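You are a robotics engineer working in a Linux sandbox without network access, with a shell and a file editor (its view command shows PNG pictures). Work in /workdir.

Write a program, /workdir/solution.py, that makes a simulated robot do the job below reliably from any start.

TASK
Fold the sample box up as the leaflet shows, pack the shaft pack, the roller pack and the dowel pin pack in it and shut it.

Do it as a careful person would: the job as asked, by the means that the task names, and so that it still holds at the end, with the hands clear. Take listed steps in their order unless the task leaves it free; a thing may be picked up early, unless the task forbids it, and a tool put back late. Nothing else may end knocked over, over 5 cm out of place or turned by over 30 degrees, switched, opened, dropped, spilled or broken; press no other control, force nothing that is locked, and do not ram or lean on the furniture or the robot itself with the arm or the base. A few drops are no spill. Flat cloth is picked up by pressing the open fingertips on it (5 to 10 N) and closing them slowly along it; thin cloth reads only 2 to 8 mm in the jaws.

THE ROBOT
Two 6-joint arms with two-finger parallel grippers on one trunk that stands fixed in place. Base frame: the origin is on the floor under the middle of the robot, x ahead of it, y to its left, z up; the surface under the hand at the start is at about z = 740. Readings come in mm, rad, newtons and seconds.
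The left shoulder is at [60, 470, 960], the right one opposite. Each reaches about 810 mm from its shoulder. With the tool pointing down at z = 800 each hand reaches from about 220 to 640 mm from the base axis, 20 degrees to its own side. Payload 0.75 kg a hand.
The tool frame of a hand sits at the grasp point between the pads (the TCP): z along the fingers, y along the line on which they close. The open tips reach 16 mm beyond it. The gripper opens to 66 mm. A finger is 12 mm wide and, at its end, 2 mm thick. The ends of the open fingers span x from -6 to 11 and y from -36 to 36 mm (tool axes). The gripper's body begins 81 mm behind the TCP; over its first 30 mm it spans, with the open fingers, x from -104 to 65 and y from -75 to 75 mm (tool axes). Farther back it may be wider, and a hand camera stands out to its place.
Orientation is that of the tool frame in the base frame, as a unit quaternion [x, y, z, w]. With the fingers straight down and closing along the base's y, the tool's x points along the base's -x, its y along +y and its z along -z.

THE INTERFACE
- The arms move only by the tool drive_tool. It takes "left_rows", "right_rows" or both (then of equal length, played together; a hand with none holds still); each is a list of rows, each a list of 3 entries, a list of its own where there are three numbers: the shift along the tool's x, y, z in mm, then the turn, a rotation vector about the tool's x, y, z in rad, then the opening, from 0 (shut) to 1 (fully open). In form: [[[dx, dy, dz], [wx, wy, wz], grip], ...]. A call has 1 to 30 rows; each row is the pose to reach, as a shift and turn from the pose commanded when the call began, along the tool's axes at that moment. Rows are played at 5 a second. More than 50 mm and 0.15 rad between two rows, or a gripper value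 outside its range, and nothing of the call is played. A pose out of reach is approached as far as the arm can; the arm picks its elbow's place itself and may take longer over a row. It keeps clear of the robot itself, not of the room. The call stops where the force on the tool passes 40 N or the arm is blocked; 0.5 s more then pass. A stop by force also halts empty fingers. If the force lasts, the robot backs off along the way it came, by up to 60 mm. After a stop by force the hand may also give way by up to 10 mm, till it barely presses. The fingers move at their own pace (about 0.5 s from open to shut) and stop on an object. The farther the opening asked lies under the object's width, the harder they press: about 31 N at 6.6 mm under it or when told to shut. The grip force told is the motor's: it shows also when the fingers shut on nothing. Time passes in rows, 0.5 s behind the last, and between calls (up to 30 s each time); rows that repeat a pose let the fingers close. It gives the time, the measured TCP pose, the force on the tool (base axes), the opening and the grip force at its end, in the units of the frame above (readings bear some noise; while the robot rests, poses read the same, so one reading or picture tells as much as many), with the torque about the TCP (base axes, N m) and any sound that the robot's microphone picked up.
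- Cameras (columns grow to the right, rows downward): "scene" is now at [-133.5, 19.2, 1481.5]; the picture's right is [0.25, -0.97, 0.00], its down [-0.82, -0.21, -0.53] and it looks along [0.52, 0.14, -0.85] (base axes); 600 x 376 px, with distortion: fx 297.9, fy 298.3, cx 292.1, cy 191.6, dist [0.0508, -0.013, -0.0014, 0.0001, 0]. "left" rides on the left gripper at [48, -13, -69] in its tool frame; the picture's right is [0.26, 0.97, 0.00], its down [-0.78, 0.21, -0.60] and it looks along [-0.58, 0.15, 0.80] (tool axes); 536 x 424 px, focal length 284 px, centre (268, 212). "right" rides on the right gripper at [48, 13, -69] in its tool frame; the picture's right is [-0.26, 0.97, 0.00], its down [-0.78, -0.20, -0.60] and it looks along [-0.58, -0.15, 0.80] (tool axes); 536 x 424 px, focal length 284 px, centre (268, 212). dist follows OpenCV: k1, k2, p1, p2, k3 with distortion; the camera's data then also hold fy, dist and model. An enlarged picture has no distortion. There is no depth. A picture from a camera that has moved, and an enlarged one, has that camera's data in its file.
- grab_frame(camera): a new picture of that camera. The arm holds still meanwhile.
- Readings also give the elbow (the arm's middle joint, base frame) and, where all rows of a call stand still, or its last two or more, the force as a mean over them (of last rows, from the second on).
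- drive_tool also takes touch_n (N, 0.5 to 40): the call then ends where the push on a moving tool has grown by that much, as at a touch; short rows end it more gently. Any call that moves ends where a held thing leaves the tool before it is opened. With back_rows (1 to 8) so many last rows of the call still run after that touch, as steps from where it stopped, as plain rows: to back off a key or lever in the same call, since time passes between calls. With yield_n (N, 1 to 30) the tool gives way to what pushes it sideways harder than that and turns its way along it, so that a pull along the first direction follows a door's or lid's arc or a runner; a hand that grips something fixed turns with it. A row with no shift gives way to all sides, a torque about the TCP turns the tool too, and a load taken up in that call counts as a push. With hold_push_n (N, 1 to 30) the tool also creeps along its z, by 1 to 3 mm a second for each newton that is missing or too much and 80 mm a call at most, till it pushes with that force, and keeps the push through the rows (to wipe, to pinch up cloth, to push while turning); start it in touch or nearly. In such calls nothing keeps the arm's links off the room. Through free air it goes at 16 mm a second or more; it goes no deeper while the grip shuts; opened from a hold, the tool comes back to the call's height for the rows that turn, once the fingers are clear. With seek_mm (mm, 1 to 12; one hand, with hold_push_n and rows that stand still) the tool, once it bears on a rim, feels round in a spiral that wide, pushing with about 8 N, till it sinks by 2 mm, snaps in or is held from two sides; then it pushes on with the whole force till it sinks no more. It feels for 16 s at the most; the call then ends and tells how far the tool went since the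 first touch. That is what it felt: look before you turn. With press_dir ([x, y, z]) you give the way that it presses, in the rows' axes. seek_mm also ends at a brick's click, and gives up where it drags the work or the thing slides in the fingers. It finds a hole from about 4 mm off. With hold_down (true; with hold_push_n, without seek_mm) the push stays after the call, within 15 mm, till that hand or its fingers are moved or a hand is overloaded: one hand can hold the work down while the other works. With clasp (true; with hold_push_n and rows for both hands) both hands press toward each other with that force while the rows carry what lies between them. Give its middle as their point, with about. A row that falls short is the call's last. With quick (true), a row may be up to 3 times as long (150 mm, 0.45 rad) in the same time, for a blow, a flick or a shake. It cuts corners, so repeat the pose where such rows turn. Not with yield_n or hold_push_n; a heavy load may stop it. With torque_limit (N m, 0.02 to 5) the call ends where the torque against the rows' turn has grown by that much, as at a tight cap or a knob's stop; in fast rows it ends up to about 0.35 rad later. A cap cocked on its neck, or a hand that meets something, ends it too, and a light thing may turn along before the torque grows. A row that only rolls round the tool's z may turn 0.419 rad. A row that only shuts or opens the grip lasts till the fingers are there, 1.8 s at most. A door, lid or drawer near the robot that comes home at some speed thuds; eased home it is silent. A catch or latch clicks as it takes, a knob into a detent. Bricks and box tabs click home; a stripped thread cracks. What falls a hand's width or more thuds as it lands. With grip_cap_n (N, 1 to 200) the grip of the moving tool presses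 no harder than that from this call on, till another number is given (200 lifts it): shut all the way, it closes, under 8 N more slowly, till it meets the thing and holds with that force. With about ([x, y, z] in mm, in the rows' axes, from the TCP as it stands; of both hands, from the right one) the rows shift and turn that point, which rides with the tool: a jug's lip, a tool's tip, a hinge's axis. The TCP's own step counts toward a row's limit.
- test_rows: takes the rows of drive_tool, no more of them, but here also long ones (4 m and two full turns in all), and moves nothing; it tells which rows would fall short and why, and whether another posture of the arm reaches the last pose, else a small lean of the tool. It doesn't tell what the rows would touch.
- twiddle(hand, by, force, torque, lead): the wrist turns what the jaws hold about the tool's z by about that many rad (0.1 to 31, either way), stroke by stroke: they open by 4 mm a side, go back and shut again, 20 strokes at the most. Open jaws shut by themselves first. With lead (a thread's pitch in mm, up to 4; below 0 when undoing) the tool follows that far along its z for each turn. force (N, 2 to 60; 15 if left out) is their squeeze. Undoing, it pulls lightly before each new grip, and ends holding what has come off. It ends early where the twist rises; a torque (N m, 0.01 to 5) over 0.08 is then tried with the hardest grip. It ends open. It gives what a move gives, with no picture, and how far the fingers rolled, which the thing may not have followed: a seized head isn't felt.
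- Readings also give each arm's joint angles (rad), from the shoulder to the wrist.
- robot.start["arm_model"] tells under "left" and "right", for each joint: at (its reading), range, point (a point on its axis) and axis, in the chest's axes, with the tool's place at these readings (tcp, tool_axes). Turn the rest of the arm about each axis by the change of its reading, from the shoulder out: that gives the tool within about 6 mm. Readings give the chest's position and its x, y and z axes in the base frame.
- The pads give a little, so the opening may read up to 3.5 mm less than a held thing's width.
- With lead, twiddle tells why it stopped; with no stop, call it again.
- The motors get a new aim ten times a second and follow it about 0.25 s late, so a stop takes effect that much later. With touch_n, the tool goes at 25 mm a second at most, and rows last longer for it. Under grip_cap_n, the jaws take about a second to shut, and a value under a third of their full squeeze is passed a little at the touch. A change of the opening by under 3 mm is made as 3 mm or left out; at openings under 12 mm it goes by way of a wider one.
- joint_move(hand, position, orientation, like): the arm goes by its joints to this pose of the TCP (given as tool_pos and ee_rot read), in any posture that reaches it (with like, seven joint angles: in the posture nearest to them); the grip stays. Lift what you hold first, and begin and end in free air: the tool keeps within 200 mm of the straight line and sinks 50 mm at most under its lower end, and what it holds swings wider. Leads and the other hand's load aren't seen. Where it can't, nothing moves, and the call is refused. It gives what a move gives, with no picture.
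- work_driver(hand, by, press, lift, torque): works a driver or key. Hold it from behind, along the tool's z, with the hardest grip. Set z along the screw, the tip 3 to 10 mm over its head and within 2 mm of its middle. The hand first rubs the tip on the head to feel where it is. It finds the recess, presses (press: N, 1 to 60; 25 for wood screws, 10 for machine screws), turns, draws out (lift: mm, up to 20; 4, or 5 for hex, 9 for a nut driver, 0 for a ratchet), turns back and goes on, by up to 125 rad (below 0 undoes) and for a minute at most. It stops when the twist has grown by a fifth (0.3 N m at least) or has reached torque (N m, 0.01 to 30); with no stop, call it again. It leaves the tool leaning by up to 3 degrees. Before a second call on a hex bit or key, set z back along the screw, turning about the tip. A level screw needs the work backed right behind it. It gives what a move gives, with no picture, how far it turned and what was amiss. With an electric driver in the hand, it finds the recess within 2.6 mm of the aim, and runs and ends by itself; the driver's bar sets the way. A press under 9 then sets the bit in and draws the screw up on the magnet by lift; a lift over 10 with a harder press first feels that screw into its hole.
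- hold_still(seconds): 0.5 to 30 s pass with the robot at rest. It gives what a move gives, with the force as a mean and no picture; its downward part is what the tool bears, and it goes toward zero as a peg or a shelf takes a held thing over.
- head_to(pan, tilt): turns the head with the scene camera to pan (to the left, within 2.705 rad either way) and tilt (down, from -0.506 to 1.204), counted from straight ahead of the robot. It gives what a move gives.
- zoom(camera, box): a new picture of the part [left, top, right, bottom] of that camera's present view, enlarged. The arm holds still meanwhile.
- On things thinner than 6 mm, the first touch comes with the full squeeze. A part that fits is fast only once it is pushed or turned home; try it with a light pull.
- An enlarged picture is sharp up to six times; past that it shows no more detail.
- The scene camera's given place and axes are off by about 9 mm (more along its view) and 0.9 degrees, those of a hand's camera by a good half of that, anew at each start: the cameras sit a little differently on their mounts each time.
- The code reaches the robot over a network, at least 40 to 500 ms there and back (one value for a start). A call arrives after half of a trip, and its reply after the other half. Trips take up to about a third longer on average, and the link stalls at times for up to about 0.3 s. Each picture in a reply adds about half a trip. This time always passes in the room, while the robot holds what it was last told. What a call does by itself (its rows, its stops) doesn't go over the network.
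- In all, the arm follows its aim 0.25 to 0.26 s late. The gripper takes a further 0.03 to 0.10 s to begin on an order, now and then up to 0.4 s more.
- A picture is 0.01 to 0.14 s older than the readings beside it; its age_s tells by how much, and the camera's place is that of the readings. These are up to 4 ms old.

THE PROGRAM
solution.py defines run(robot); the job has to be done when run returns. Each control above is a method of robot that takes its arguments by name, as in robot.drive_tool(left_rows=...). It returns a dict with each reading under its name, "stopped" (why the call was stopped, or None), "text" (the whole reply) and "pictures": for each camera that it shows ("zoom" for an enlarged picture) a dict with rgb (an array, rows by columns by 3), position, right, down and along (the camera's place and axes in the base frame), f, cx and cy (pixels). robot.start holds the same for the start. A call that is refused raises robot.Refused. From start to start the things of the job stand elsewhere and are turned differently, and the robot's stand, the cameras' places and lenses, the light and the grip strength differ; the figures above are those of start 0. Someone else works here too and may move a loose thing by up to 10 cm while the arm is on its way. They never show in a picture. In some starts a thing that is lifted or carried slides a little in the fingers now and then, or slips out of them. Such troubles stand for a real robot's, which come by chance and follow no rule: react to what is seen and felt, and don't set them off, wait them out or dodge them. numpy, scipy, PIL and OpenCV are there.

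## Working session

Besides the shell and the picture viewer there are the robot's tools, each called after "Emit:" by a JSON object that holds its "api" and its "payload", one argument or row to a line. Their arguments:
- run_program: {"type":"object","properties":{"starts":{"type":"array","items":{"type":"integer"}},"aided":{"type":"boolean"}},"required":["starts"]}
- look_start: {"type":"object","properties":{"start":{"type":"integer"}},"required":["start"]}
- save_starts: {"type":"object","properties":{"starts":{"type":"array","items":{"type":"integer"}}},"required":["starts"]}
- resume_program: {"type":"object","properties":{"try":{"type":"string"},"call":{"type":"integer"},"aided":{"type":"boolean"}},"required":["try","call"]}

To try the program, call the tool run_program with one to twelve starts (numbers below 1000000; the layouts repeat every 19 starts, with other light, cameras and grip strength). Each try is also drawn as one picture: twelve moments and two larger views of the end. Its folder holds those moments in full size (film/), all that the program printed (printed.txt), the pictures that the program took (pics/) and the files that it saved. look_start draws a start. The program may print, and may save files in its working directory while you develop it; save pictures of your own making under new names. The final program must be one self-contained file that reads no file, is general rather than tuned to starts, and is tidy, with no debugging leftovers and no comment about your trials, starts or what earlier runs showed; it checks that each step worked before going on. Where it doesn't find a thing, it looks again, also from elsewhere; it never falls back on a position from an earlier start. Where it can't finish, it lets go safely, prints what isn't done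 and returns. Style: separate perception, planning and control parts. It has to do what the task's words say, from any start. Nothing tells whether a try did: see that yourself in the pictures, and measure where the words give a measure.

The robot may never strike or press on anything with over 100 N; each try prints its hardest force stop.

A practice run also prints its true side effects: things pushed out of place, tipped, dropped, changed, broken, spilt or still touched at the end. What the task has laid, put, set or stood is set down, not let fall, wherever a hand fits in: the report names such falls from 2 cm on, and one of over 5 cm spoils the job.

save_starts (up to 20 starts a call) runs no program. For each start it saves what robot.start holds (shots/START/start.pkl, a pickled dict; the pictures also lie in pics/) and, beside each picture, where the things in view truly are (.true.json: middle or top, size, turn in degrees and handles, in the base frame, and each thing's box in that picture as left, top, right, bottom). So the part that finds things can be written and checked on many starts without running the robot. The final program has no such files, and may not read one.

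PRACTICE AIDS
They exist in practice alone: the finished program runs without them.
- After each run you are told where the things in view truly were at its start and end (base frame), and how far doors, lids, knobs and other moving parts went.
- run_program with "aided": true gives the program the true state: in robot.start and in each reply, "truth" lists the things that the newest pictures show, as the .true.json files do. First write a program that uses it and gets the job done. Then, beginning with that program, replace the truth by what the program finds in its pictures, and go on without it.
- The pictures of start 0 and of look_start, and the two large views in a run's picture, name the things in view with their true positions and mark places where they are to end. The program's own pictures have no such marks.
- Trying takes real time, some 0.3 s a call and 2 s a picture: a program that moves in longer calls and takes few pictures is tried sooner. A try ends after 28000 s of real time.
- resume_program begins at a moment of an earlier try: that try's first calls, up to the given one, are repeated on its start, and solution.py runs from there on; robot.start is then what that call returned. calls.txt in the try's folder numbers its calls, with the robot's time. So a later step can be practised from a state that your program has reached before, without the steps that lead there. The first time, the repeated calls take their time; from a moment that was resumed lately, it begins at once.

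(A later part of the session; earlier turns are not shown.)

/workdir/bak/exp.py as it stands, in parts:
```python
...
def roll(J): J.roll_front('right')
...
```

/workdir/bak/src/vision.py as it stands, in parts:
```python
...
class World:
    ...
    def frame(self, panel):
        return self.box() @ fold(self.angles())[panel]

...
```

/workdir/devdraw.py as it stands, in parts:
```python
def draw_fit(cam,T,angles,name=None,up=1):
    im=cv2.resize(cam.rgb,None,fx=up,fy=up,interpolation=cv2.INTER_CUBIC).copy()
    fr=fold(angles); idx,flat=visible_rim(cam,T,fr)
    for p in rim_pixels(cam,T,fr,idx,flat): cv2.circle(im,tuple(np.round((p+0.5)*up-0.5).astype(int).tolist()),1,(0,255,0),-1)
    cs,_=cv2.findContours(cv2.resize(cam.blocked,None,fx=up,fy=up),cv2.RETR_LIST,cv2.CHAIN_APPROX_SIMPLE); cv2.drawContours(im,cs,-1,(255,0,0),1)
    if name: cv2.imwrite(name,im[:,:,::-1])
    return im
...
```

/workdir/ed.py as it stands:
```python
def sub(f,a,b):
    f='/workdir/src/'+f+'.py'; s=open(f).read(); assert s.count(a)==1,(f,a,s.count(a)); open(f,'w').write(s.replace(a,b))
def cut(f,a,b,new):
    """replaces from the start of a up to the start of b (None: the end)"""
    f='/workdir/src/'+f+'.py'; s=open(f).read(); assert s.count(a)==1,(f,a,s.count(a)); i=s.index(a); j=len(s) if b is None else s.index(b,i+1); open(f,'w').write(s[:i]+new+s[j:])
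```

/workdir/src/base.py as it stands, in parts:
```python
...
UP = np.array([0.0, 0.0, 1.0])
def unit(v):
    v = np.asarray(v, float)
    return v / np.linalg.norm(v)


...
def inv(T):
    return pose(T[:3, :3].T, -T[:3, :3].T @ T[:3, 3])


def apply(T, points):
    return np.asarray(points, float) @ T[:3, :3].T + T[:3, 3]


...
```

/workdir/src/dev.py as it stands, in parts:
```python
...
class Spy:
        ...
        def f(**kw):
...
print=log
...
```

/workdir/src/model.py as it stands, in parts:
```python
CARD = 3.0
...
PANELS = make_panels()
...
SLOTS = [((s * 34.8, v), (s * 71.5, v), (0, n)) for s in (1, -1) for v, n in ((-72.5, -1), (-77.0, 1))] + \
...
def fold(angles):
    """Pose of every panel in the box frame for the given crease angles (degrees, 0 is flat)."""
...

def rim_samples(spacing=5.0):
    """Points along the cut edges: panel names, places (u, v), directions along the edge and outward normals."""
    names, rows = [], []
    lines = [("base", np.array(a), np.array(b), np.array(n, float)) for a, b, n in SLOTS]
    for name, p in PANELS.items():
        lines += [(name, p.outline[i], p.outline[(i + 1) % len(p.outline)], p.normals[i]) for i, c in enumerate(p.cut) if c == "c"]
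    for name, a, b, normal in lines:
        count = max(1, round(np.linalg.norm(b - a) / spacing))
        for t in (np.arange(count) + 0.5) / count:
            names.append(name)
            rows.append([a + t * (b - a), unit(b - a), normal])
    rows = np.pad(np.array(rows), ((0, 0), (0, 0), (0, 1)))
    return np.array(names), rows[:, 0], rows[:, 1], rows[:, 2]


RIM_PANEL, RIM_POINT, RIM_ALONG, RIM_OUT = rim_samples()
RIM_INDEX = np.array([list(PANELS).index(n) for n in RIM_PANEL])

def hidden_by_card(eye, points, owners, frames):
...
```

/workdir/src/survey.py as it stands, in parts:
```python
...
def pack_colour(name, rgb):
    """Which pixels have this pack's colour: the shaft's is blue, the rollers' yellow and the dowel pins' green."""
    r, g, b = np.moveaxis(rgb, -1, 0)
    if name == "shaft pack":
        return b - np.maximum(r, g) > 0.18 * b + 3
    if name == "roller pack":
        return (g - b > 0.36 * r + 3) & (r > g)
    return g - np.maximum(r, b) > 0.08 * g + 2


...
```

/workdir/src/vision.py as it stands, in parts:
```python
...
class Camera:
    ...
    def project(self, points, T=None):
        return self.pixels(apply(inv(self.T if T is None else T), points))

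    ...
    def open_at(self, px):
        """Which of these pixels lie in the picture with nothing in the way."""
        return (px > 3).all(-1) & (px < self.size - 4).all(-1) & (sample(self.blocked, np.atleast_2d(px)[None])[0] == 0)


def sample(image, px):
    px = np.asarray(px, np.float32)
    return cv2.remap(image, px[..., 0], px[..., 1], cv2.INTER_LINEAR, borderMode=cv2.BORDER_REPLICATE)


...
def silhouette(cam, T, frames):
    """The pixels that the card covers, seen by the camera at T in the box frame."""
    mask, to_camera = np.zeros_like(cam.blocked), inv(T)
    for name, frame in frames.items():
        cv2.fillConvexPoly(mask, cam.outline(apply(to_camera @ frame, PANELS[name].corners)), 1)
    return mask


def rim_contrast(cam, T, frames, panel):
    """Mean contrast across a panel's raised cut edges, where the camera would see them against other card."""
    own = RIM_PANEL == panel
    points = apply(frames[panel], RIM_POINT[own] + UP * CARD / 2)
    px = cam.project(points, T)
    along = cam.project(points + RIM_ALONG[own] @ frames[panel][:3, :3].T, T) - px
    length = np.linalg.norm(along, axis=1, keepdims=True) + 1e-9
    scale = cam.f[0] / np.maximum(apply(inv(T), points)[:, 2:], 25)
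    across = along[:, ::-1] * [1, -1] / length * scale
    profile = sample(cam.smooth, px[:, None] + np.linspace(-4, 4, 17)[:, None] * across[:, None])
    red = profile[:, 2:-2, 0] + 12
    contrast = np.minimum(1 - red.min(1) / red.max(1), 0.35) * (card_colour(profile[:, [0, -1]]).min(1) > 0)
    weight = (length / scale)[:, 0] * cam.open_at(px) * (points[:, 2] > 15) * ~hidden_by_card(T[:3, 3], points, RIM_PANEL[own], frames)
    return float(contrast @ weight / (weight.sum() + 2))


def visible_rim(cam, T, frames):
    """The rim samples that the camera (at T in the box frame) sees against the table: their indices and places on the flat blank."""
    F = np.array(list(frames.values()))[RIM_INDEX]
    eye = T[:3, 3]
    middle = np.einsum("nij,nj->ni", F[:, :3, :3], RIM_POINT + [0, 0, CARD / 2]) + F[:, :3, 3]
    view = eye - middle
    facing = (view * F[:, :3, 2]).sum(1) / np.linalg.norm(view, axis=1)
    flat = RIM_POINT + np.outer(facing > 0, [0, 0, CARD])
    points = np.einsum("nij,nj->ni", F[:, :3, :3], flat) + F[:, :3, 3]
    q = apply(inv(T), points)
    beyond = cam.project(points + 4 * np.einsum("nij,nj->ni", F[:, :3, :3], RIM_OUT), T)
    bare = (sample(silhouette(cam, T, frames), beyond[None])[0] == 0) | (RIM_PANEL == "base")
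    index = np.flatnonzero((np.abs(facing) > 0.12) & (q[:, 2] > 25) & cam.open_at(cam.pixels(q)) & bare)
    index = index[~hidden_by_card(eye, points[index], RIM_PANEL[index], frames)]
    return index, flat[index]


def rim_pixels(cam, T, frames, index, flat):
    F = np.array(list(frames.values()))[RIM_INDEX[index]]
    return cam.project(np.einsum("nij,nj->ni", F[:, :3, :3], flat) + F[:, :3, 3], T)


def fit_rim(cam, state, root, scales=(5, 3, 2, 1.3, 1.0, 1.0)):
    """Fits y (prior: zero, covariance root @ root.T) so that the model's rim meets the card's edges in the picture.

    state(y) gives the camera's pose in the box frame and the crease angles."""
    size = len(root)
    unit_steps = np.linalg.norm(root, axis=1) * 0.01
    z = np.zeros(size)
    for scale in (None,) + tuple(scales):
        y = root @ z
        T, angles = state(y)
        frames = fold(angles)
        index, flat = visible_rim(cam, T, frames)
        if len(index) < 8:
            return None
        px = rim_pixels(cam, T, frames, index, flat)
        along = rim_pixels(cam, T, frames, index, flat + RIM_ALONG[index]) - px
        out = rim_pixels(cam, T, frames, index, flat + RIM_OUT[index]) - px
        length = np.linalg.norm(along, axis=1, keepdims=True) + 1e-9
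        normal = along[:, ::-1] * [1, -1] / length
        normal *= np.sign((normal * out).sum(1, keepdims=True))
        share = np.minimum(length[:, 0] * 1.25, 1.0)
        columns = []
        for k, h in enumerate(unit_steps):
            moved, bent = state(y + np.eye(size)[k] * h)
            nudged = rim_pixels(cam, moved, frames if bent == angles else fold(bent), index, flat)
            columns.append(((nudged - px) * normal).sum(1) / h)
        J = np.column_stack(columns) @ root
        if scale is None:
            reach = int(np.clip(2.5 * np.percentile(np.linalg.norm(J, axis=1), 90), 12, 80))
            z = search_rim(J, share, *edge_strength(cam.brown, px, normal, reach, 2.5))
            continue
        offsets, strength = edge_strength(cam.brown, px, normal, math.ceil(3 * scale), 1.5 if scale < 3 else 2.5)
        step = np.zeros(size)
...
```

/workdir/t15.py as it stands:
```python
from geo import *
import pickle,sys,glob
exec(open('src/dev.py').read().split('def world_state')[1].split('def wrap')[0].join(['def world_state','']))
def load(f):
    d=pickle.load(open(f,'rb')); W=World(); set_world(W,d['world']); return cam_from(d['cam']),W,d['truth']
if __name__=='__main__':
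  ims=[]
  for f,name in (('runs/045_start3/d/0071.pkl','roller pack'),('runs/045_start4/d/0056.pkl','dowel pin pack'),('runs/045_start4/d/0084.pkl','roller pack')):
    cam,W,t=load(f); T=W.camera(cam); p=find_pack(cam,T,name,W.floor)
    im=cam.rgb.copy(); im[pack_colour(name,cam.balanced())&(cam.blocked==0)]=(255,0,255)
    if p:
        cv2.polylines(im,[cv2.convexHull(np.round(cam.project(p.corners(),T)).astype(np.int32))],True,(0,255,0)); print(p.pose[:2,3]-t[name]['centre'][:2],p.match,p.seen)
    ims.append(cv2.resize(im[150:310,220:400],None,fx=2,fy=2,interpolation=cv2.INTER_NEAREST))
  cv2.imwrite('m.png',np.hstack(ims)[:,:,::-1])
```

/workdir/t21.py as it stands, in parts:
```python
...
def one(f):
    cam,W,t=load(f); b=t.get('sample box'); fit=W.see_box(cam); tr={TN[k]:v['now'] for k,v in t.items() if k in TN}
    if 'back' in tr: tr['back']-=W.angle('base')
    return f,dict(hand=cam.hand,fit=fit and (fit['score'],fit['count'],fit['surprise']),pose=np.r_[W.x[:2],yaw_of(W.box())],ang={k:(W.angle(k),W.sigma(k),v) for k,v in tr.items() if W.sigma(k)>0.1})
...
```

```bash
cd /workdir && python3 - <<'E'
from ed import *
cut('model','def rim_samples','RIM_INDEX =','''def rim_samples(spacing=5.0):
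    """Points along all edges: panel names, whether the edge is a cut one, places (u, v), directions along the edge and outward normals."""
    names, cuts, rows = [], [], []
    lines = [("base", True, np.array(a), np.array(b), np.array(n, float)) for a, b, n in SLOTS]
    for name, p in PANELS.items():
        lines += [(name, c == "c", *edge) for c, *edge in zip(p.cut, p.outline, np.roll(p.outline, -1, 0), p.normals)]
    for name, cut, a, b, normal in lines:
        count = max(1, round(np.linalg.norm(b - a) / spacing))
        names += [name] * count
        cuts += [cut] * count
        rows += [[a + t * (b - a), unit(b - a), normal] for t in (np.arange(count) + 0.5) / count]
    rows = np.pad(np.array(rows), ((0, 0), (0, 0), (0, 1)))
    return np.array(names), np.array(cuts), rows[:, 0], rows[:, 1], rows[:, 2]


RIM_PANEL, RIM_CUT, RIM_POINT, RIM_ALONG, RIM_OUT = rim_samples()
''')
sub('vision','own = RIM_PANEL == panel','own = (RIM_PANEL == panel) & RIM_CUT')
cut('vision','def visible_rim','def fit_rim','''def rim_points(frames, index, flat):
    """Where places on the flat blank, belonging to these rim samples, are in the box frame."""
    F = np.array(list(frames.values()))[RIM_INDEX[index]]
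    return np.einsum("nij,nj->ni", F[:, :3, :3], flat) + F[:, :3, 3]


def visible_rim(cam, T, frames):
    """The rim samples that the camera (at T in the box frame) sees against the table.

    Gives their indices, their places on the flat blank, their pixels, their normals in the picture and their weights."""
    eye, every = T[:3, 3], slice(None)
    low, high = (rim_points(frames, every, RIM_POINT + UP * z) for z in (0, CARD))
    facing = ((eye - low) * (high - low)).sum(1) / CARD / np.linalg.norm(eye - low, axis=1)
    flat = RIM_POINT + np.outer(facing > 0, UP * CARD)
    points = rim_points(frames, every, flat)
    depth, px = apply(inv(T), points)[:, 2:], cam.project(points, T)
    along, out = (cam.project(rim_points(frames, every, flat + step), T) - px for step in (RIM_ALONG, RIM_OUT))
    length = np.linalg.norm(along, axis=1, keepdims=True) + 1e-9
    normal = along[:, ::-1] * [1, -1] / length
    normal *= np.sign((normal * out).sum(1, keepdims=True))
    beyond = px + normal * (4.5 * cam.f[0] / np.maximum(depth, 25) + 1)
    bare = (sample(silhouette(cam, T, frames), beyond[None])[0] == 0) | (RIM_CUT & (RIM_PANEL == "base"))
    index = np.flatnonzero((np.abs(facing) > 0.12) & (depth[:, 0] > 25) & cam.open_at(px) & bare)
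    index = index[~hidden_by_card(eye, points[index], RIM_PANEL[index], frames)]
    return index, flat[index], px[index], normal[index], np.minimum(length[index, 0] * 1.25, 1.0)


''')
cut('vision','        index, flat = visible_rim(cam, T, frames)','        columns = []','''        index, flat, px, normal, share = visible_rim(cam, T, frames)
        if len(index) < 8:
            return None
''')
sub('vision','nudged = rim_pixels(cam, moved, frames if bent == angles else fold(bent), index, flat)','nudged = cam.project(rim_points(frames if bent == angles else fold(bent), index, flat), moved)')
sub('dev','idx,flat=visible_rim(cam,T,fr)','idx,flat,px,*_=visible_rim(cam,T,fr)')
sub('dev','in rim_pixels(cam,T,fr,idx,flat)','in px')
sub('survey','return (g - b > 0.36 * r + 3) & (r > g)','return (g - b > 0.3 * r + 3) & (g - b > 0.63 * (r - b)) & (r > g)')
E
sed -i "s/    cam,W,t=load(f); b=t.get('sample box'); fit/    cam,W,t=load(f); b=t.get('sample box')\n    if W.angle('front')>85: W.expect(sideL=(88.7,.05),sideR=(88.7,.05))\n    fit/" t21.py; python3 t21.py new '049_*'; python3 - <<'E'
import pickle,numpy as np
a,b=[pickle.load(open(f'/tmp/fit_{t}.pkl','rb')) for t in('old','new')]
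D={f:b[f]['pose']-a[f]['pose'] for f in a if a[f]['fit'] and b[f]['fit']}
print('\n',np.round(np.percentile(np.abs(list(D.values())),[50,90,99,100],axis=0),2).T); print([(f[9:],np.round(d,1).tolist()) for f,d in D.items() if abs(d).max()>2])
E
```

```text
264 nofit ['start0/d/0522.pkl', 'start0/d/0534.pkl', 'start10/d/0289.pkl']
score/count/z pct 1,10,50,90,99
 [[  0.5   0.8   0.9   0.9   0.9]
 [ 59.7  79.1 119.5 244.4 347.7]
 [  0.1   0.9   3.   11.7  31.1]]
front 46 bias -1.5 rms 4.7 max 30 sig 1.3 | top 58 bias -0.3 rms 6.4 max 41 sig 3.6 | inner 65 bias -1.8 rms 4.7 max 22 sig 3.8 | back 33 bias 0.5 rms 1.2 max 3 sig 0.8 | lid 26 bias -0.4 rms 1.3 max 3 sig 1.0 | flap 94 bias -0.7 rms 1.5 max 5 sig 1.1 | sideR 89 bias -2.0 rms 2.5 max 7 sig 0.5 | wingR 65 bias -2.1 rms 2.2 max 5 sig 0.8 | sideL 73 bias -0.5 rms 2.1 max 7 sig 1.0 | wingL 63 bias 1.5 rms 3.5 max 12 sig 2.4 | 
 [[0.23 1.14 2.57 4.51]
 [0.28 1.07 3.67 9.26]
 [0.05 0.27 0.48 1.04]]
[('start0/d/0350.pkl', [0.3, 2.2, 0.2]), ('start0/d/0379.pkl', [-2.5, -9.3, -0.5]), ('start0/d/0659.pkl', [-0.9, -2.1, -0.2]), ('start10/d/0367.pkl', [1.3, -4.4, 0.3]), ('start10/d/0393.pkl', [4.5, 1.4, 1.0]), ('start10/d/0511.pkl', [2.5, -0.0, 0.5]), ('start10/d/0539.pkl', [2.1, 0.3, 0.2]), ('start10/d/0721.pkl', [2.7, 0.1, 0.0]), ('start5/d/0371.pkl', [-0.3, 2.1, 0.1]), ('start5/d/0400.pkl', [1.9, -4.8, 0.1]), ('start5/d/0446.pkl', [1.3, 3.0, 0.5]), ('start5/d/0506.pkl', [2.0, -0.2, 0.4]), ('start5/d/0754.pkl', [2.7, -0.4, 0.0])]
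```

```bash
cd /workdir && wc -l src/*.py && cat src/base.py src/model.py
```

```text
   159 src/base.py
   194 src/control.py
   138 src/dev.py
    98 src/eyes.py
   318 src/hands.py
   267 src/job.py
   104 src/model.py
   292 src/plan.py
   232 src/room.py
   151 src/survey.py
   310 src/vision.py
  2263 total
import contextlib
import itertools
import math
import re
import numpy as np
import cv2
from scipy.optimize import minimize
from scipy.spatial.transform import Rotation

TABLE = 740.0
TIP, OPEN = 16.0, 66.0
HANDS = ("left", "right")
UP = np.array([0.0, 0.0, 1.0])


def unit(v):
    v = np.asarray(v, float)
    return v / np.linalg.norm(v)


def pose(rotation=None, position=(0, 0, 0)):
    T = np.eye(4)
    if rotation is not None:
        T[:3, :3] = rotation
    T[:3, 3] = position
    return T


def inv(T):
    return pose(T[:3, :3].T, -T[:3, :3].T @ T[:3, 3])


def apply(T, points):
    return np.asarray(points, float) @ T[:3, :3].T + T[:3, 3]


def rot(vector):
    return cv2.Rodrigues(np.asarray(vector, float))[0]


def rotvec(R):
    return Rotation.from_matrix(R).as_rotvec()


def turn(axis, degrees, about=(0, 0, 0)):
    R = rot(unit(axis) * math.radians(degrees))
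    about = np.asarray(about, float)
    return pose(R, about - R @ about)


def shift(*vector):
    return pose(None, np.ravel(vector))


def blend(A, B, t):
    R = A[:3, :3] @ rot(t * rotvec(A[:3, :3].T @ B[:3, :3]))
    return pose(R, (1 - t) * A[:3, 3] + t * B[:3, 3])


def gap(A, B):
    return np.linalg.norm(A[:3, 3] - B[:3, 3]), np.linalg.norm(rotvec(A[:3, :3].T @ B[:3, :3]))


def heading(degrees):
    return np.array([math.cos(math.radians(degrees)), math.sin(math.radians(degrees)), 0.0])


def on_table(x, y, yaw):
    return pose(rot(UP * math.radians(yaw)), (x, y, TABLE))


def bearing(vector):
    return math.degrees(math.atan2(vector[1], vector[0]))


def yaw_of(T):
    return bearing(T[:, 0])


def aim(azimuth, tilt, roll=0.0):
    """Tool axes: fingers lean by tilt from straight down toward azimuth; roll 0 has the camera underneath."""
    d = heading(azimuth)
    s, c = math.sin(math.radians(tilt)), math.cos(math.radians(tilt))
    z, x = d * s - UP * c, -d * c - UP * s
    return np.column_stack([x, np.cross(z, x), z]) @ rot([0, 0, math.radians(roll)])


def tool_at(point, R, tool_point=(0, 0, TIP)):
    return pose(R, np.asarray(point, float) - R @ np.asarray(tool_point, float))


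SHOULDER = {"left": np.array([60.0, 470.0, 960.0]), "right": np.array([60.0, -470.0, 960.0])}
UPPER, FORE, WRIST, CRANK = 305.94, 300.0, 199.8, math.atan2(60, 300)
LIMITS = np.array([[-3.054, 3.054], [-1.815, 1.2217], [0.035, 3.106], [-3.054, 3.054], [-1.832, 2.199], [-3.054, 3.054]])
SIDE = {"left": -1.0, "right": 1.0}
X_AXIS, Y_AXIS = np.array([1.0, 0.0, 0.0]), np.array([0.0, 1.0, 0.0])


def joints_for(hand, T):
    """Elbow-up joint angles for a tool pose, or None where the wrist is out of reach."""
    w = T[:3, 3] - WRIST * T[:3, 2] - SHOULDER[hand]
    r, d = math.hypot(w[0], w[1]), np.linalg.norm(w)
    if not 80 < d < UPPER + FORE - 0.5:
        return None
    waist = math.atan2(w[1], w[0])
    upper = math.atan2(r, w[2]) - math.acos((UPPER ** 2 + d * d - FORE ** 2) / (2 * UPPER * d))
    fore = math.atan2(r, w[2]) + math.acos((FORE ** 2 + d * d - UPPER ** 2) / (2 * FORE * d))
    M = (rot(UP * waist) @ rot(Y_AXIS * fore)).T @ T[:3, :3]
    pitch = math.acos(np.clip(M[2, 2], -1, 1))
    roll, twist = math.atan2(M[1, 2], M[0, 2]), math.atan2(M[2, 1], -M[2, 0])
    if abs(roll) > math.pi / 2 + 0.6:
        roll, pitch, twist = roll - math.copysign(math.pi, roll), -pitch, twist - math.copysign(math.pi, twist)
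    s = SIDE[hand]
    return np.array([s * waist, upper - CRANK, fore - upper + CRANK, s * roll, pitch, s * twist])


def forward(hand, q):
    """The tool's pose, and a point and an axis for each joint."""
    s = SIDE[hand]
    R, p, points, axes = np.eye(3), SHOULDER[hand], [], []
    links = ((0, 0, 0), (59.5, 0, 300.0), (0, 0, FORE), (0, 0, 0), (0, 0, 0), (0, 0, WRIST))
    for angle, axis, link in zip(q, (UP * s, Y_AXIS, Y_AXIS, UP * s, Y_AXIS, UP * s), links):
        points.append(p)
        axes.append(R @ axis)
        R = R @ rot(axis * angle)
        p = p + R @ link
    return pose(R, p), np.array(points), np.array(axes)


def levers(hand, q, tool_point):
    """Joint torques (N m) per newton along x, y and z at a point of the tool."""
    T, points, axes = forward(hand, q)
    return np.cross(axes, apply(T, tool_point) - points) / 1000


def stretch_of(hand, T):
    """Distance of the wrist from the shoulder."""
    return np.linalg.norm(T[:3, 3] - WRIST * T[:3, 2] - SHOULDER[hand])


def can_lift(hand, T):
    """Whether the shoulder is strong enough to raise the arm with a pack in the hand."""
    q = joints_for(hand, T)
    out = np.linalg.norm((T[:3, 3] - SHOULDER[hand])[:2])
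    return q is not None and 616 * math.sin(q[1] + CRANK) + 353 * math.sin(q[1] + q[2]) + 0.45 * out < 1085


def finger_corners(side, opening):
    rings = ((16, -5, 7, 0, 2), (-39, -23, 25, 4, 27), (-56, -30, 31, 6, 30), (-81, -24, 24, 6, 30))
    return np.array([(x, side * (opening / 2 + y), z) for z, x0, x1, y0, y1 in rings for x in (x0, x1) for y in (y0, y1)], float)


def cuboid(x0, x1, y0, y1, z0, z1):
    return np.array([(x, y, z) for x in (x0, x1) for y in (y0, y1) for z in (z0, z1)], float)


HAND_BODY = [cuboid(-22, 22, -80, 80, -111, -81), cuboid(-30, 30, -28, 28, -215, -111), cuboid(-108, -25, -24, 24, -152, -92),
             cuboid(30, 66, -28, 28, -95, -55)]
TRUNK_PLATE = cuboid(-60, 142, -600, 600, 890, 915)


CARD = 3.0
HALF_U, HALF_V, WALL = 96.5, 81.5, 53.0


class Panel:
    """A flat piece of the blank: outline (u, v) with a flag for each cut edge, and its crease."""

    def __init__(self, parent, crease, axis, outline, cut, mirror=(1, 1)):
        m = np.array(mirror, float)
        self.parent, self.outline, self.cut = parent, np.array(outline, float) * m, cut
        self.crease = np.append(np.array(crease, float) * m, CARD / 2)
        self.axis = np.append(np.array(axis, float) * m[::-1], 0.0)
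        edges = np.roll(self.outline, -1, 0) - self.outline
        normals = np.column_stack([edges[:, 1], -edges[:, 0]]) / np.linalg.norm(edges, axis=1)[:, None]
        self.normals = normals * np.sign(normals[0] @ (self.outline[0] - self.outline.mean(0)))
        self.offsets = (self.normals * self.outline).sum(1)
        self.corners = np.array([(u, v, z) for z in (0, CARD) for u, v in self.outline])


def strip(u0, u1, v0, v1):
    return [(-u0, v0), (u0, v0), (u1, v1), (-u1, v1)]


def make_panels():
    """The box frame has u toward the right side and v toward the lid. Tray and back wall turn about their common crease."""
    panels = {
        "base": Panel(None, (0, 81.5), (-1, 0), strip(96.5, 96.5, -81.5, 81.5), "...."),
        "front": Panel("base", (0, -81.5), (-1, 0), strip(98, 98, -81.5, -134.5), ".c.c"),
        "top": Panel("front", (0, -134.5), (-1, 0), strip(93.5, 93.5, -134.5, -141.5), ".c.c"),
        "inner": Panel("top", (0, -141.5), (-1, 0), [(-93.4, -141.5), (93.4, -141.5), (91, -192), (71, -192), (35, -192),
                                                    (-35, -192), (-71, -192), (-91, -192)], ".cc.c.cc"),
        "back": Panel(None, (0, 81.5), (1, 0), strip(96.5, 96.5, 81.5, 134.5), ".c.c"),
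        "lid": Panel("back", (0, 134.5), (1, 0), strip(92.3, 92.3, 134.5, 287.5), "...."),
        "flap": Panel("lid", (0, 287.5), (1, 0), strip(87, 75.5, 287.5, 332.5), ".ccc"),
    }
    ear = [(99.7, 78.5), (147.6, 78.5), (147.6, 119), (138, 138.2), (99.7, 138.2)]
    wing = [(92.3, 141.7), (100.7, 143), (109, 148.2), (119.2, 158.6), (137, 190.5), (137, 263.6), (92.3, 280.8)]
    for tag, s in (("R", 1), ("L", -1)):
        panels["side" + tag] = Panel("base", (96.5, 0), (0, -1), [(96.5, -78.5), (149.5, -78.5), (149.5, 78.5), (96.5, 78.5)], ".c..", (s, 1))
        panels["earB" + tag] = Panel("side" + tag, (0, 78.5), (1, 0), ear, ".cccc", (s, 1))
        panels["earF" + tag] = Panel("side" + tag, (0, 78.5), (1, 0), ear, ".cccc", (s, -1))
        panels["wing" + tag] = Panel("lid", (92.3, 0), (0, -1), wing, "cccccc.", (s, 1))
        panels["tab" + tag] = Panel("inner", (0, -192), (-1, 0), [(35.6, -192), (70.6, -192), (69, -195), (37.2, -195)], "..c.", (s, 1))
    return panels


PANELS = make_panels()
CREASES = [name for name in PANELS if not name.startswith("tab")]
EARS = [name for name in PANELS if name.startswith("ear")]
SLOTS = [((s * 34.8, v), (s * 71.5, v), (0, n)) for s in (1, -1) for v, n in ((-72.5, -1), (-77.0, 1))] + \
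        [((s * u, -73.7), (s * u, -75.8), (s * n, 0)) for s in (1, -1) for u, n in ((34.8, 1), (71.5, -1))]


def fold(angles):
    """Pose of every panel in the box frame for the given crease angles (degrees, 0 is flat)."""
    frames = {}
    for name, p in PANELS.items():
        T = np.eye(4) if p.parent is None else frames[p.parent]
        frames[name] = T @ turn(p.axis, angles[name], p.crease) if angles.get(name) else T
    return frames


def rim_samples(spacing=5.0):
    """Points along all edges: panel names, whether the edge is a cut one, places (u, v), directions along the edge and outward normals."""
    names, cuts, rows = [], [], []
    lines = [("base", True, np.array(a), np.array(b), np.array(n, float)) for a, b, n in SLOTS]
    for name, p in PANELS.items():
        lines += [(name, c == "c", *edge) for c, *edge in zip(p.cut, p.outline, np.roll(p.outline, -1, 0), p.normals)]
    for name, cut, a, b, normal in lines:
        count = max(1, round(np.linalg.norm(b - a) / spacing))
        names += [name] * count
        cuts += [cut] * count
        rows += [[a + t * (b - a), unit(b - a), normal] for t in (np.arange(count) + 0.5) / count]
    rows = np.pad(np.array(rows), ((0, 0), (0, 0), (0, 1)))
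    return np.array(names), np.array(cuts), rows[:, 0], rows[:, 1], rows[:, 2]


RIM_PANEL, RIM_CUT, RIM_POINT, RIM_ALONG, RIM_OUT = rim_samples()
RIM_INDEX = np.array([list(PANELS).index(n) for n in RIM_PANEL])


def hidden_by_card(eye, points, owners, frames):
    hidden = np.zeros(len(points), bool)
    for name, p in PANELS.items():
        back = inv(frames[name])
        e, q = apply(back, eye), apply(back, points)
        for level in (0.2, CARD - 0.2):
            t = (level - e[2]) / np.where(np.abs(q[:, 2] - e[2]) < 1e-6, 1e-6, q[:, 2] - e[2])
            hit = e[:2] + t[:, None] * (q[:, :2] - e[:2])
            inside = (hit @ p.normals.T < p.offsets + 0.3).all(1)
            hidden |= inside & (t > 0) & (t < 0.998) & (owners != name)
    return hidden


def card_distance(points, angles):
    """Distance of the nearest of these points (box frame) from the card."""
    least = np.inf
    for name, frame in fold(angles).items():
        p, q = PANELS[name], apply(inv(frame), points)
        beside, above = (q[:, :2] @ p.normals.T - p.offsets).max(1), np.abs(q[:, 2] - CARD / 2) - CARD / 2
        least = min(least, np.hypot(np.maximum(beside, 0), np.maximum(above, 0)).min())
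    return least
```

```bash
cd /workdir && cat src/job.py
```

```text
class Job:
    """The steps of the leaflet, each checked in a picture and repeated where it didn't work."""

    # Camera poses that show the arms' errors: turn from the arm's own direction, tilt, roll and stretch.
    SURVEY = ((0, 0, 0, 520), (-35, 15, 0, 400), (0, 25, -40, 500), (20, -15, -70, 440), (40, 20, 0, 380), (0, 10, 40, 520), (-8, 22, 85, 420))
    # Where the working hand looks to see a panel: u, v and tilt.
    VIEWS = {"sideR": (90, 20, 10), "sideL": (-90, 20, 10), "earBR": (60, 40, 10), "earBL": (-60, 40, 10), "earFR": (60, -90, 10),
             "earFL": (-60, -90, 10), "inner": (0, -120, 10), "front": (0, -100, 10), "flap": (0, 230, 0), "wingR": (70, 150, 0), "wingL": (-70, 150, 0)}
    FLAT, TRAY = ["sideR", "sideL", "back ears", "front ears", "front"], ["back", "wingR", "wingL", "flap", "packs", "lid"]
    TRIES = 5

    def __init__(self, robot):
        self.robot, self.world = robot, World()
        self.control, self.room = Control(robot, self.world), Room(self.world)
        self.eyes, self.hands = Eyes(robot, self.world, self.control), Hands(self.world, self.control, self.room)
        self.unsurveyed = {hand: list(self.SURVEY) for hand in HANDS}

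    def steps(self):
        return {"find the things": self.look_round, "put the packs aside": self.park_packs, "raise the sides": self.raise_sides,
                "fold the ears in": self.fold_ears, "lock the front wall": self.fold_front, "raise the back wall": self.raise_back,
                "fold the wings and the flap": self.fold_lid, "pack the box": self.pack, "shut the lid": self.shut}

    def look(self, name, **doubts):
        if not (self.eyes.see_box(name, **doubts) or (self.eyes.find_box() and self.eyes.see_box(name, **doubts))):
            raise Stopped("the box isn't in sight")

    def inspect(self, panel, **doubts):
        self.hands.stand_back(worker(panel), *self.VIEWS[panel])
        self.look(worker(panel), **doubts)

    def look_round(self):
        self.control.call(self.robot.head_to, pan=0.0, tilt=1.0)
        for hand in HANDS:
            self.hands.rest(hand)
        if not self.eyes.find_box(180):
            raise Stopped("the blank isn't in sight")
        self.eyes.see_room()
        for hand in HANDS:
            self.survey(hand)
        self.eyes.see_room()
        missing = self.eyes.see_packs(list(PACKS))
        if missing:
            raise Stopped(f"the {missing[0]} isn't in sight")

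    def survey(self, hand):
        """Looks at the blank from all the postures that can be had, to learn where the hand truly is."""
        for view in list(self.unsurveyed[hand]):
            T = self.room.survey_view(hand, *view)
            if self.room.slack(hand, T) >= 0:
                self.hands.travel(hand, T)
                self.look(hand)
                self.unsurveyed[hand].remove(view)
        self.hands.rest(hand)

    def look_at_pack(self, name):
        """Looks at a pack from close by, till it is well in view; where it isn't there, all over the table."""
        for lengthwise in (1, 1, 0, 0, 1):
            aimed = self.world.packs[name]
            self.hands.travel("right", self.room.pack_view(aimed, lengthwise))
            pack = self.eyes.note_pack(self.eyes.picture("right"), name)
            if pack and pack.seen > 0.5 and gap(pack.pose, aimed.pose)[0] < 30:
                return
            if not pack:
                self.hands.rest("right")
                self.eyes.see_packs([name])
        raise Stopped(f"the {name} isn't in sight")

    def move_pack(self, name, goal, height):
        """Takes a pack from where it was seen last to the goal, or shoves it to where it can be taken, and looks where it has got to."""
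        pack, way = self.world.packs[name], self.room.transfer(name, goal, height > 10)
        if way is None:
            if self.room_round(name) > -20:
                raise Stopped(f"the {name} lies badly in the box")
            hand, start, end = self.room.shove(name)
            self.hands.shove(hand, start, end)
            pack.pose = shift(0.7 * (end - start)[:3, 3]) @ pack.pose
        else:
            take, drawn_in, put, opening = way
            if self.hands.take_pack(take, drawn_in, opening, pack.size[1], height):
                self.hands.put_pack(put, pack.size[1], height)
                pack.pose = goal
        self.look_at_pack(name)

    def park_packs(self):
        seen = None
        for _ in range(16):
            move = self.room.next_to_park()
            if move is None:
                return
            if move[0] == seen:
                self.move_pack(*move, 48)
            else:
                seen = move[0]
                self.look_at_pack(seen)
        raise Stopped("the packs are still in the way")

    def bring(self, stage):
        """Moves the box, if need be, to where the hands can do this stage."""
        W, flat = self.world, stage in self.FLAT
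        if self.room.ease(W.box(), [stage]) >= -2:
            return
        stages = self.FLAT if flat else self.TRAY
        goal, stages = self.room.stand(stages[stages.index(stage):])
        for _ in range(7):
            if self.room.ease(W.box(), stages) >= min(0, self.room.ease(goal, stages) - 6):
                return
            self.hands.let_go()
            if flat:
                self.hands.drag(goal)
            else:
                self.hands.carry(goal)
            self.hands.stand_back("right", 0, -120)
            self.look("scene")
            self.look("right")
        if self.room.ease(W.box(), [stage]) < -12:
            raise Stopped("the box can't be brought within reach")

    def hold(self, name, panel):
        """Has the other hand hold the blank down for work on this panel."""
        if self.hands.held != name:
            self.hands.let_go()
            self.hands.hold(name)
            self.inspect(panel)

    def lift(self, panel, enough=13):
        for squeeze in (11, 12, 14, 9, 12, None):
            if self.world.angle(panel) - self.world.sigma(panel) >= enough:
                return
            if squeeze:
                if self.hands.held == "base front":
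                    self.hands.let_go()
                self.hands.lift_edge(panel, squeeze)
                self.inspect(panel)
        raise Stopped("an edge doesn't come off the table")

    def bend(self, panel, hold, rest, least):
        """Bends a panel up till it stays at the rest angle, or at the least one."""
        W, peak = self.world, peak_for(rest)
        for _ in range(4):
            if W.angle(panel) >= least:
                return
            self.bring(panel)
            if hold == "back wall":
                self.hold(hold, panel)
            self.lift(panel)
            self.hold(hold, panel)
            self.hands.push_over(panel, peak)
            self.inspect(panel)
            if W.angle(panel) > 0.6 * rest:
                peak = min(peak + peak_for(rest) - peak_for(W.angle(panel)), 174)
        if W.angle(panel) < least - 4:
            raise Stopped("a panel doesn't stay folded")

    def raise_sides(self):
        self.bring("sideR")
        for hand, other in (HANDS, HANDS[::-1]):
            if len(self.unsurveyed[hand]) > 1:
                self.hands.rest(other)
                self.survey(hand)
        for side in ("sideR", "sideL"):
            self.bend(side, "base front", 92, 81)

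    def fold_ears(self):
        for ear in ("earBL", "earBR", "earFL", "earFR"):
            for _ in range(3):
                if self.world.angle(ear) < 60:
                    self.bring("back ears" if "B" in ear else "front ears")
                    self.hold("base front" if "B" in ear else "base back", ear)
                    self.hands.fold_ear(ear)
                    self.inspect(ear, **{ear: np.arange(-48, 125, 4)})
            if self.world.angle(ear) < 60:
                raise Stopped("an ear doesn't stay folded")

    def fold_front(self):
        W, hands = self.world, self.hands
        for _ in range(8):
            if W.angle("front") > 84 and W.angle("top") + W.angle("inner") > 170:
                return
            self.bring("front")
            self.hold("base back", "front")
            if W.angle("top") + W.angle("inner") > 45:
                if hands.roll_front():
                    hands.seat_front()
            elif W.angle("front") > 14:
                hands.fold_knee()
            else:
                self.lift("inner", 9)
                hands.curl_front()
            self.inspect("front")
            self.look("scene")
        raise Stopped("the tabs don't click into their slots")

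    def raise_back(self):
        for _ in range(3):
            self.bring("back")
            self.hold("tray", "flap")
            self.lift("flap")
            self.hands.raise_back()
            self.hands.stand_back("left", 0, 200, 10, 260)
            self.look("left")
            self.look("scene")
            if self.world.angle("back") > 9:
                return
        raise Stopped("the back wall doesn't come up")

    def fold_lid(self):
        for panel, rest, least in (("wingR", 96, 87), ("wingL", 96, 87), ("flap", 65, 55)):
            self.bend(panel, "back wall", rest, least)
        self.hands.let_go()
        self.hands.rest("left")

    def room_round(self, name):
        """How far a pack lies from the nearest wall of the tray; negative where it isn't inside."""
        u, v, _ = apply(inv(self.world.box()), self.world.packs[name].corners()).T
        return min(93.5 - np.abs(u).max(), v.min() + 70, 76 - v.max())

    def pack(self):
        self.bring("packs")
        self.bring("lid")
        self.hands.press_front()
        for name in PACKS:
            for _ in range(4):
                if self.room_round(name) < 8:
                    self.hands.stand_back("right", 0, -20)
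                    self.look("right")
                    self.look_at_pack(name)
                    self.move_pack(name, berth(self.world.box(), name), 5 if self.room_round(name) > -4 else 76)
            if self.room_round(name) < 4:
                raise Stopped(f"the {name} isn't in the box")

    def shut(self):
        W = self.world
        for _ in range(3):
            self.bring("lid")
            self.hands.stand_back("right", 0, -60)
            self.look("right")
            self.hands.swing_lid()
            self.look("scene")
            home = self.hands.tuck_flap()
            self.hands.leave_lid()
            for hand in HANDS:
                self.hands.rest(hand)
            self.look("scene")
            if home:
                return
        raise Stopped("the lid doesn't stay shut")

    def attempt(self, step):
        """Does a step. After a mishap the hands get clear, look at everything again and take the step up from there."""
        for count in range(self.TRIES):
            try:
                if count:
                    self.start_over()
                return step()
            except Stopped as trouble:
                if count == self.TRIES - 1:
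                    raise
                print(f"Trying again, since {trouble}.")

    def start_over(self):
        self.hands.withdraw()
        if self.world.packs:
            self.world.nudge(5, 3)
            self.look("scene")
            self.eyes.see_packs(list(PACKS))
```

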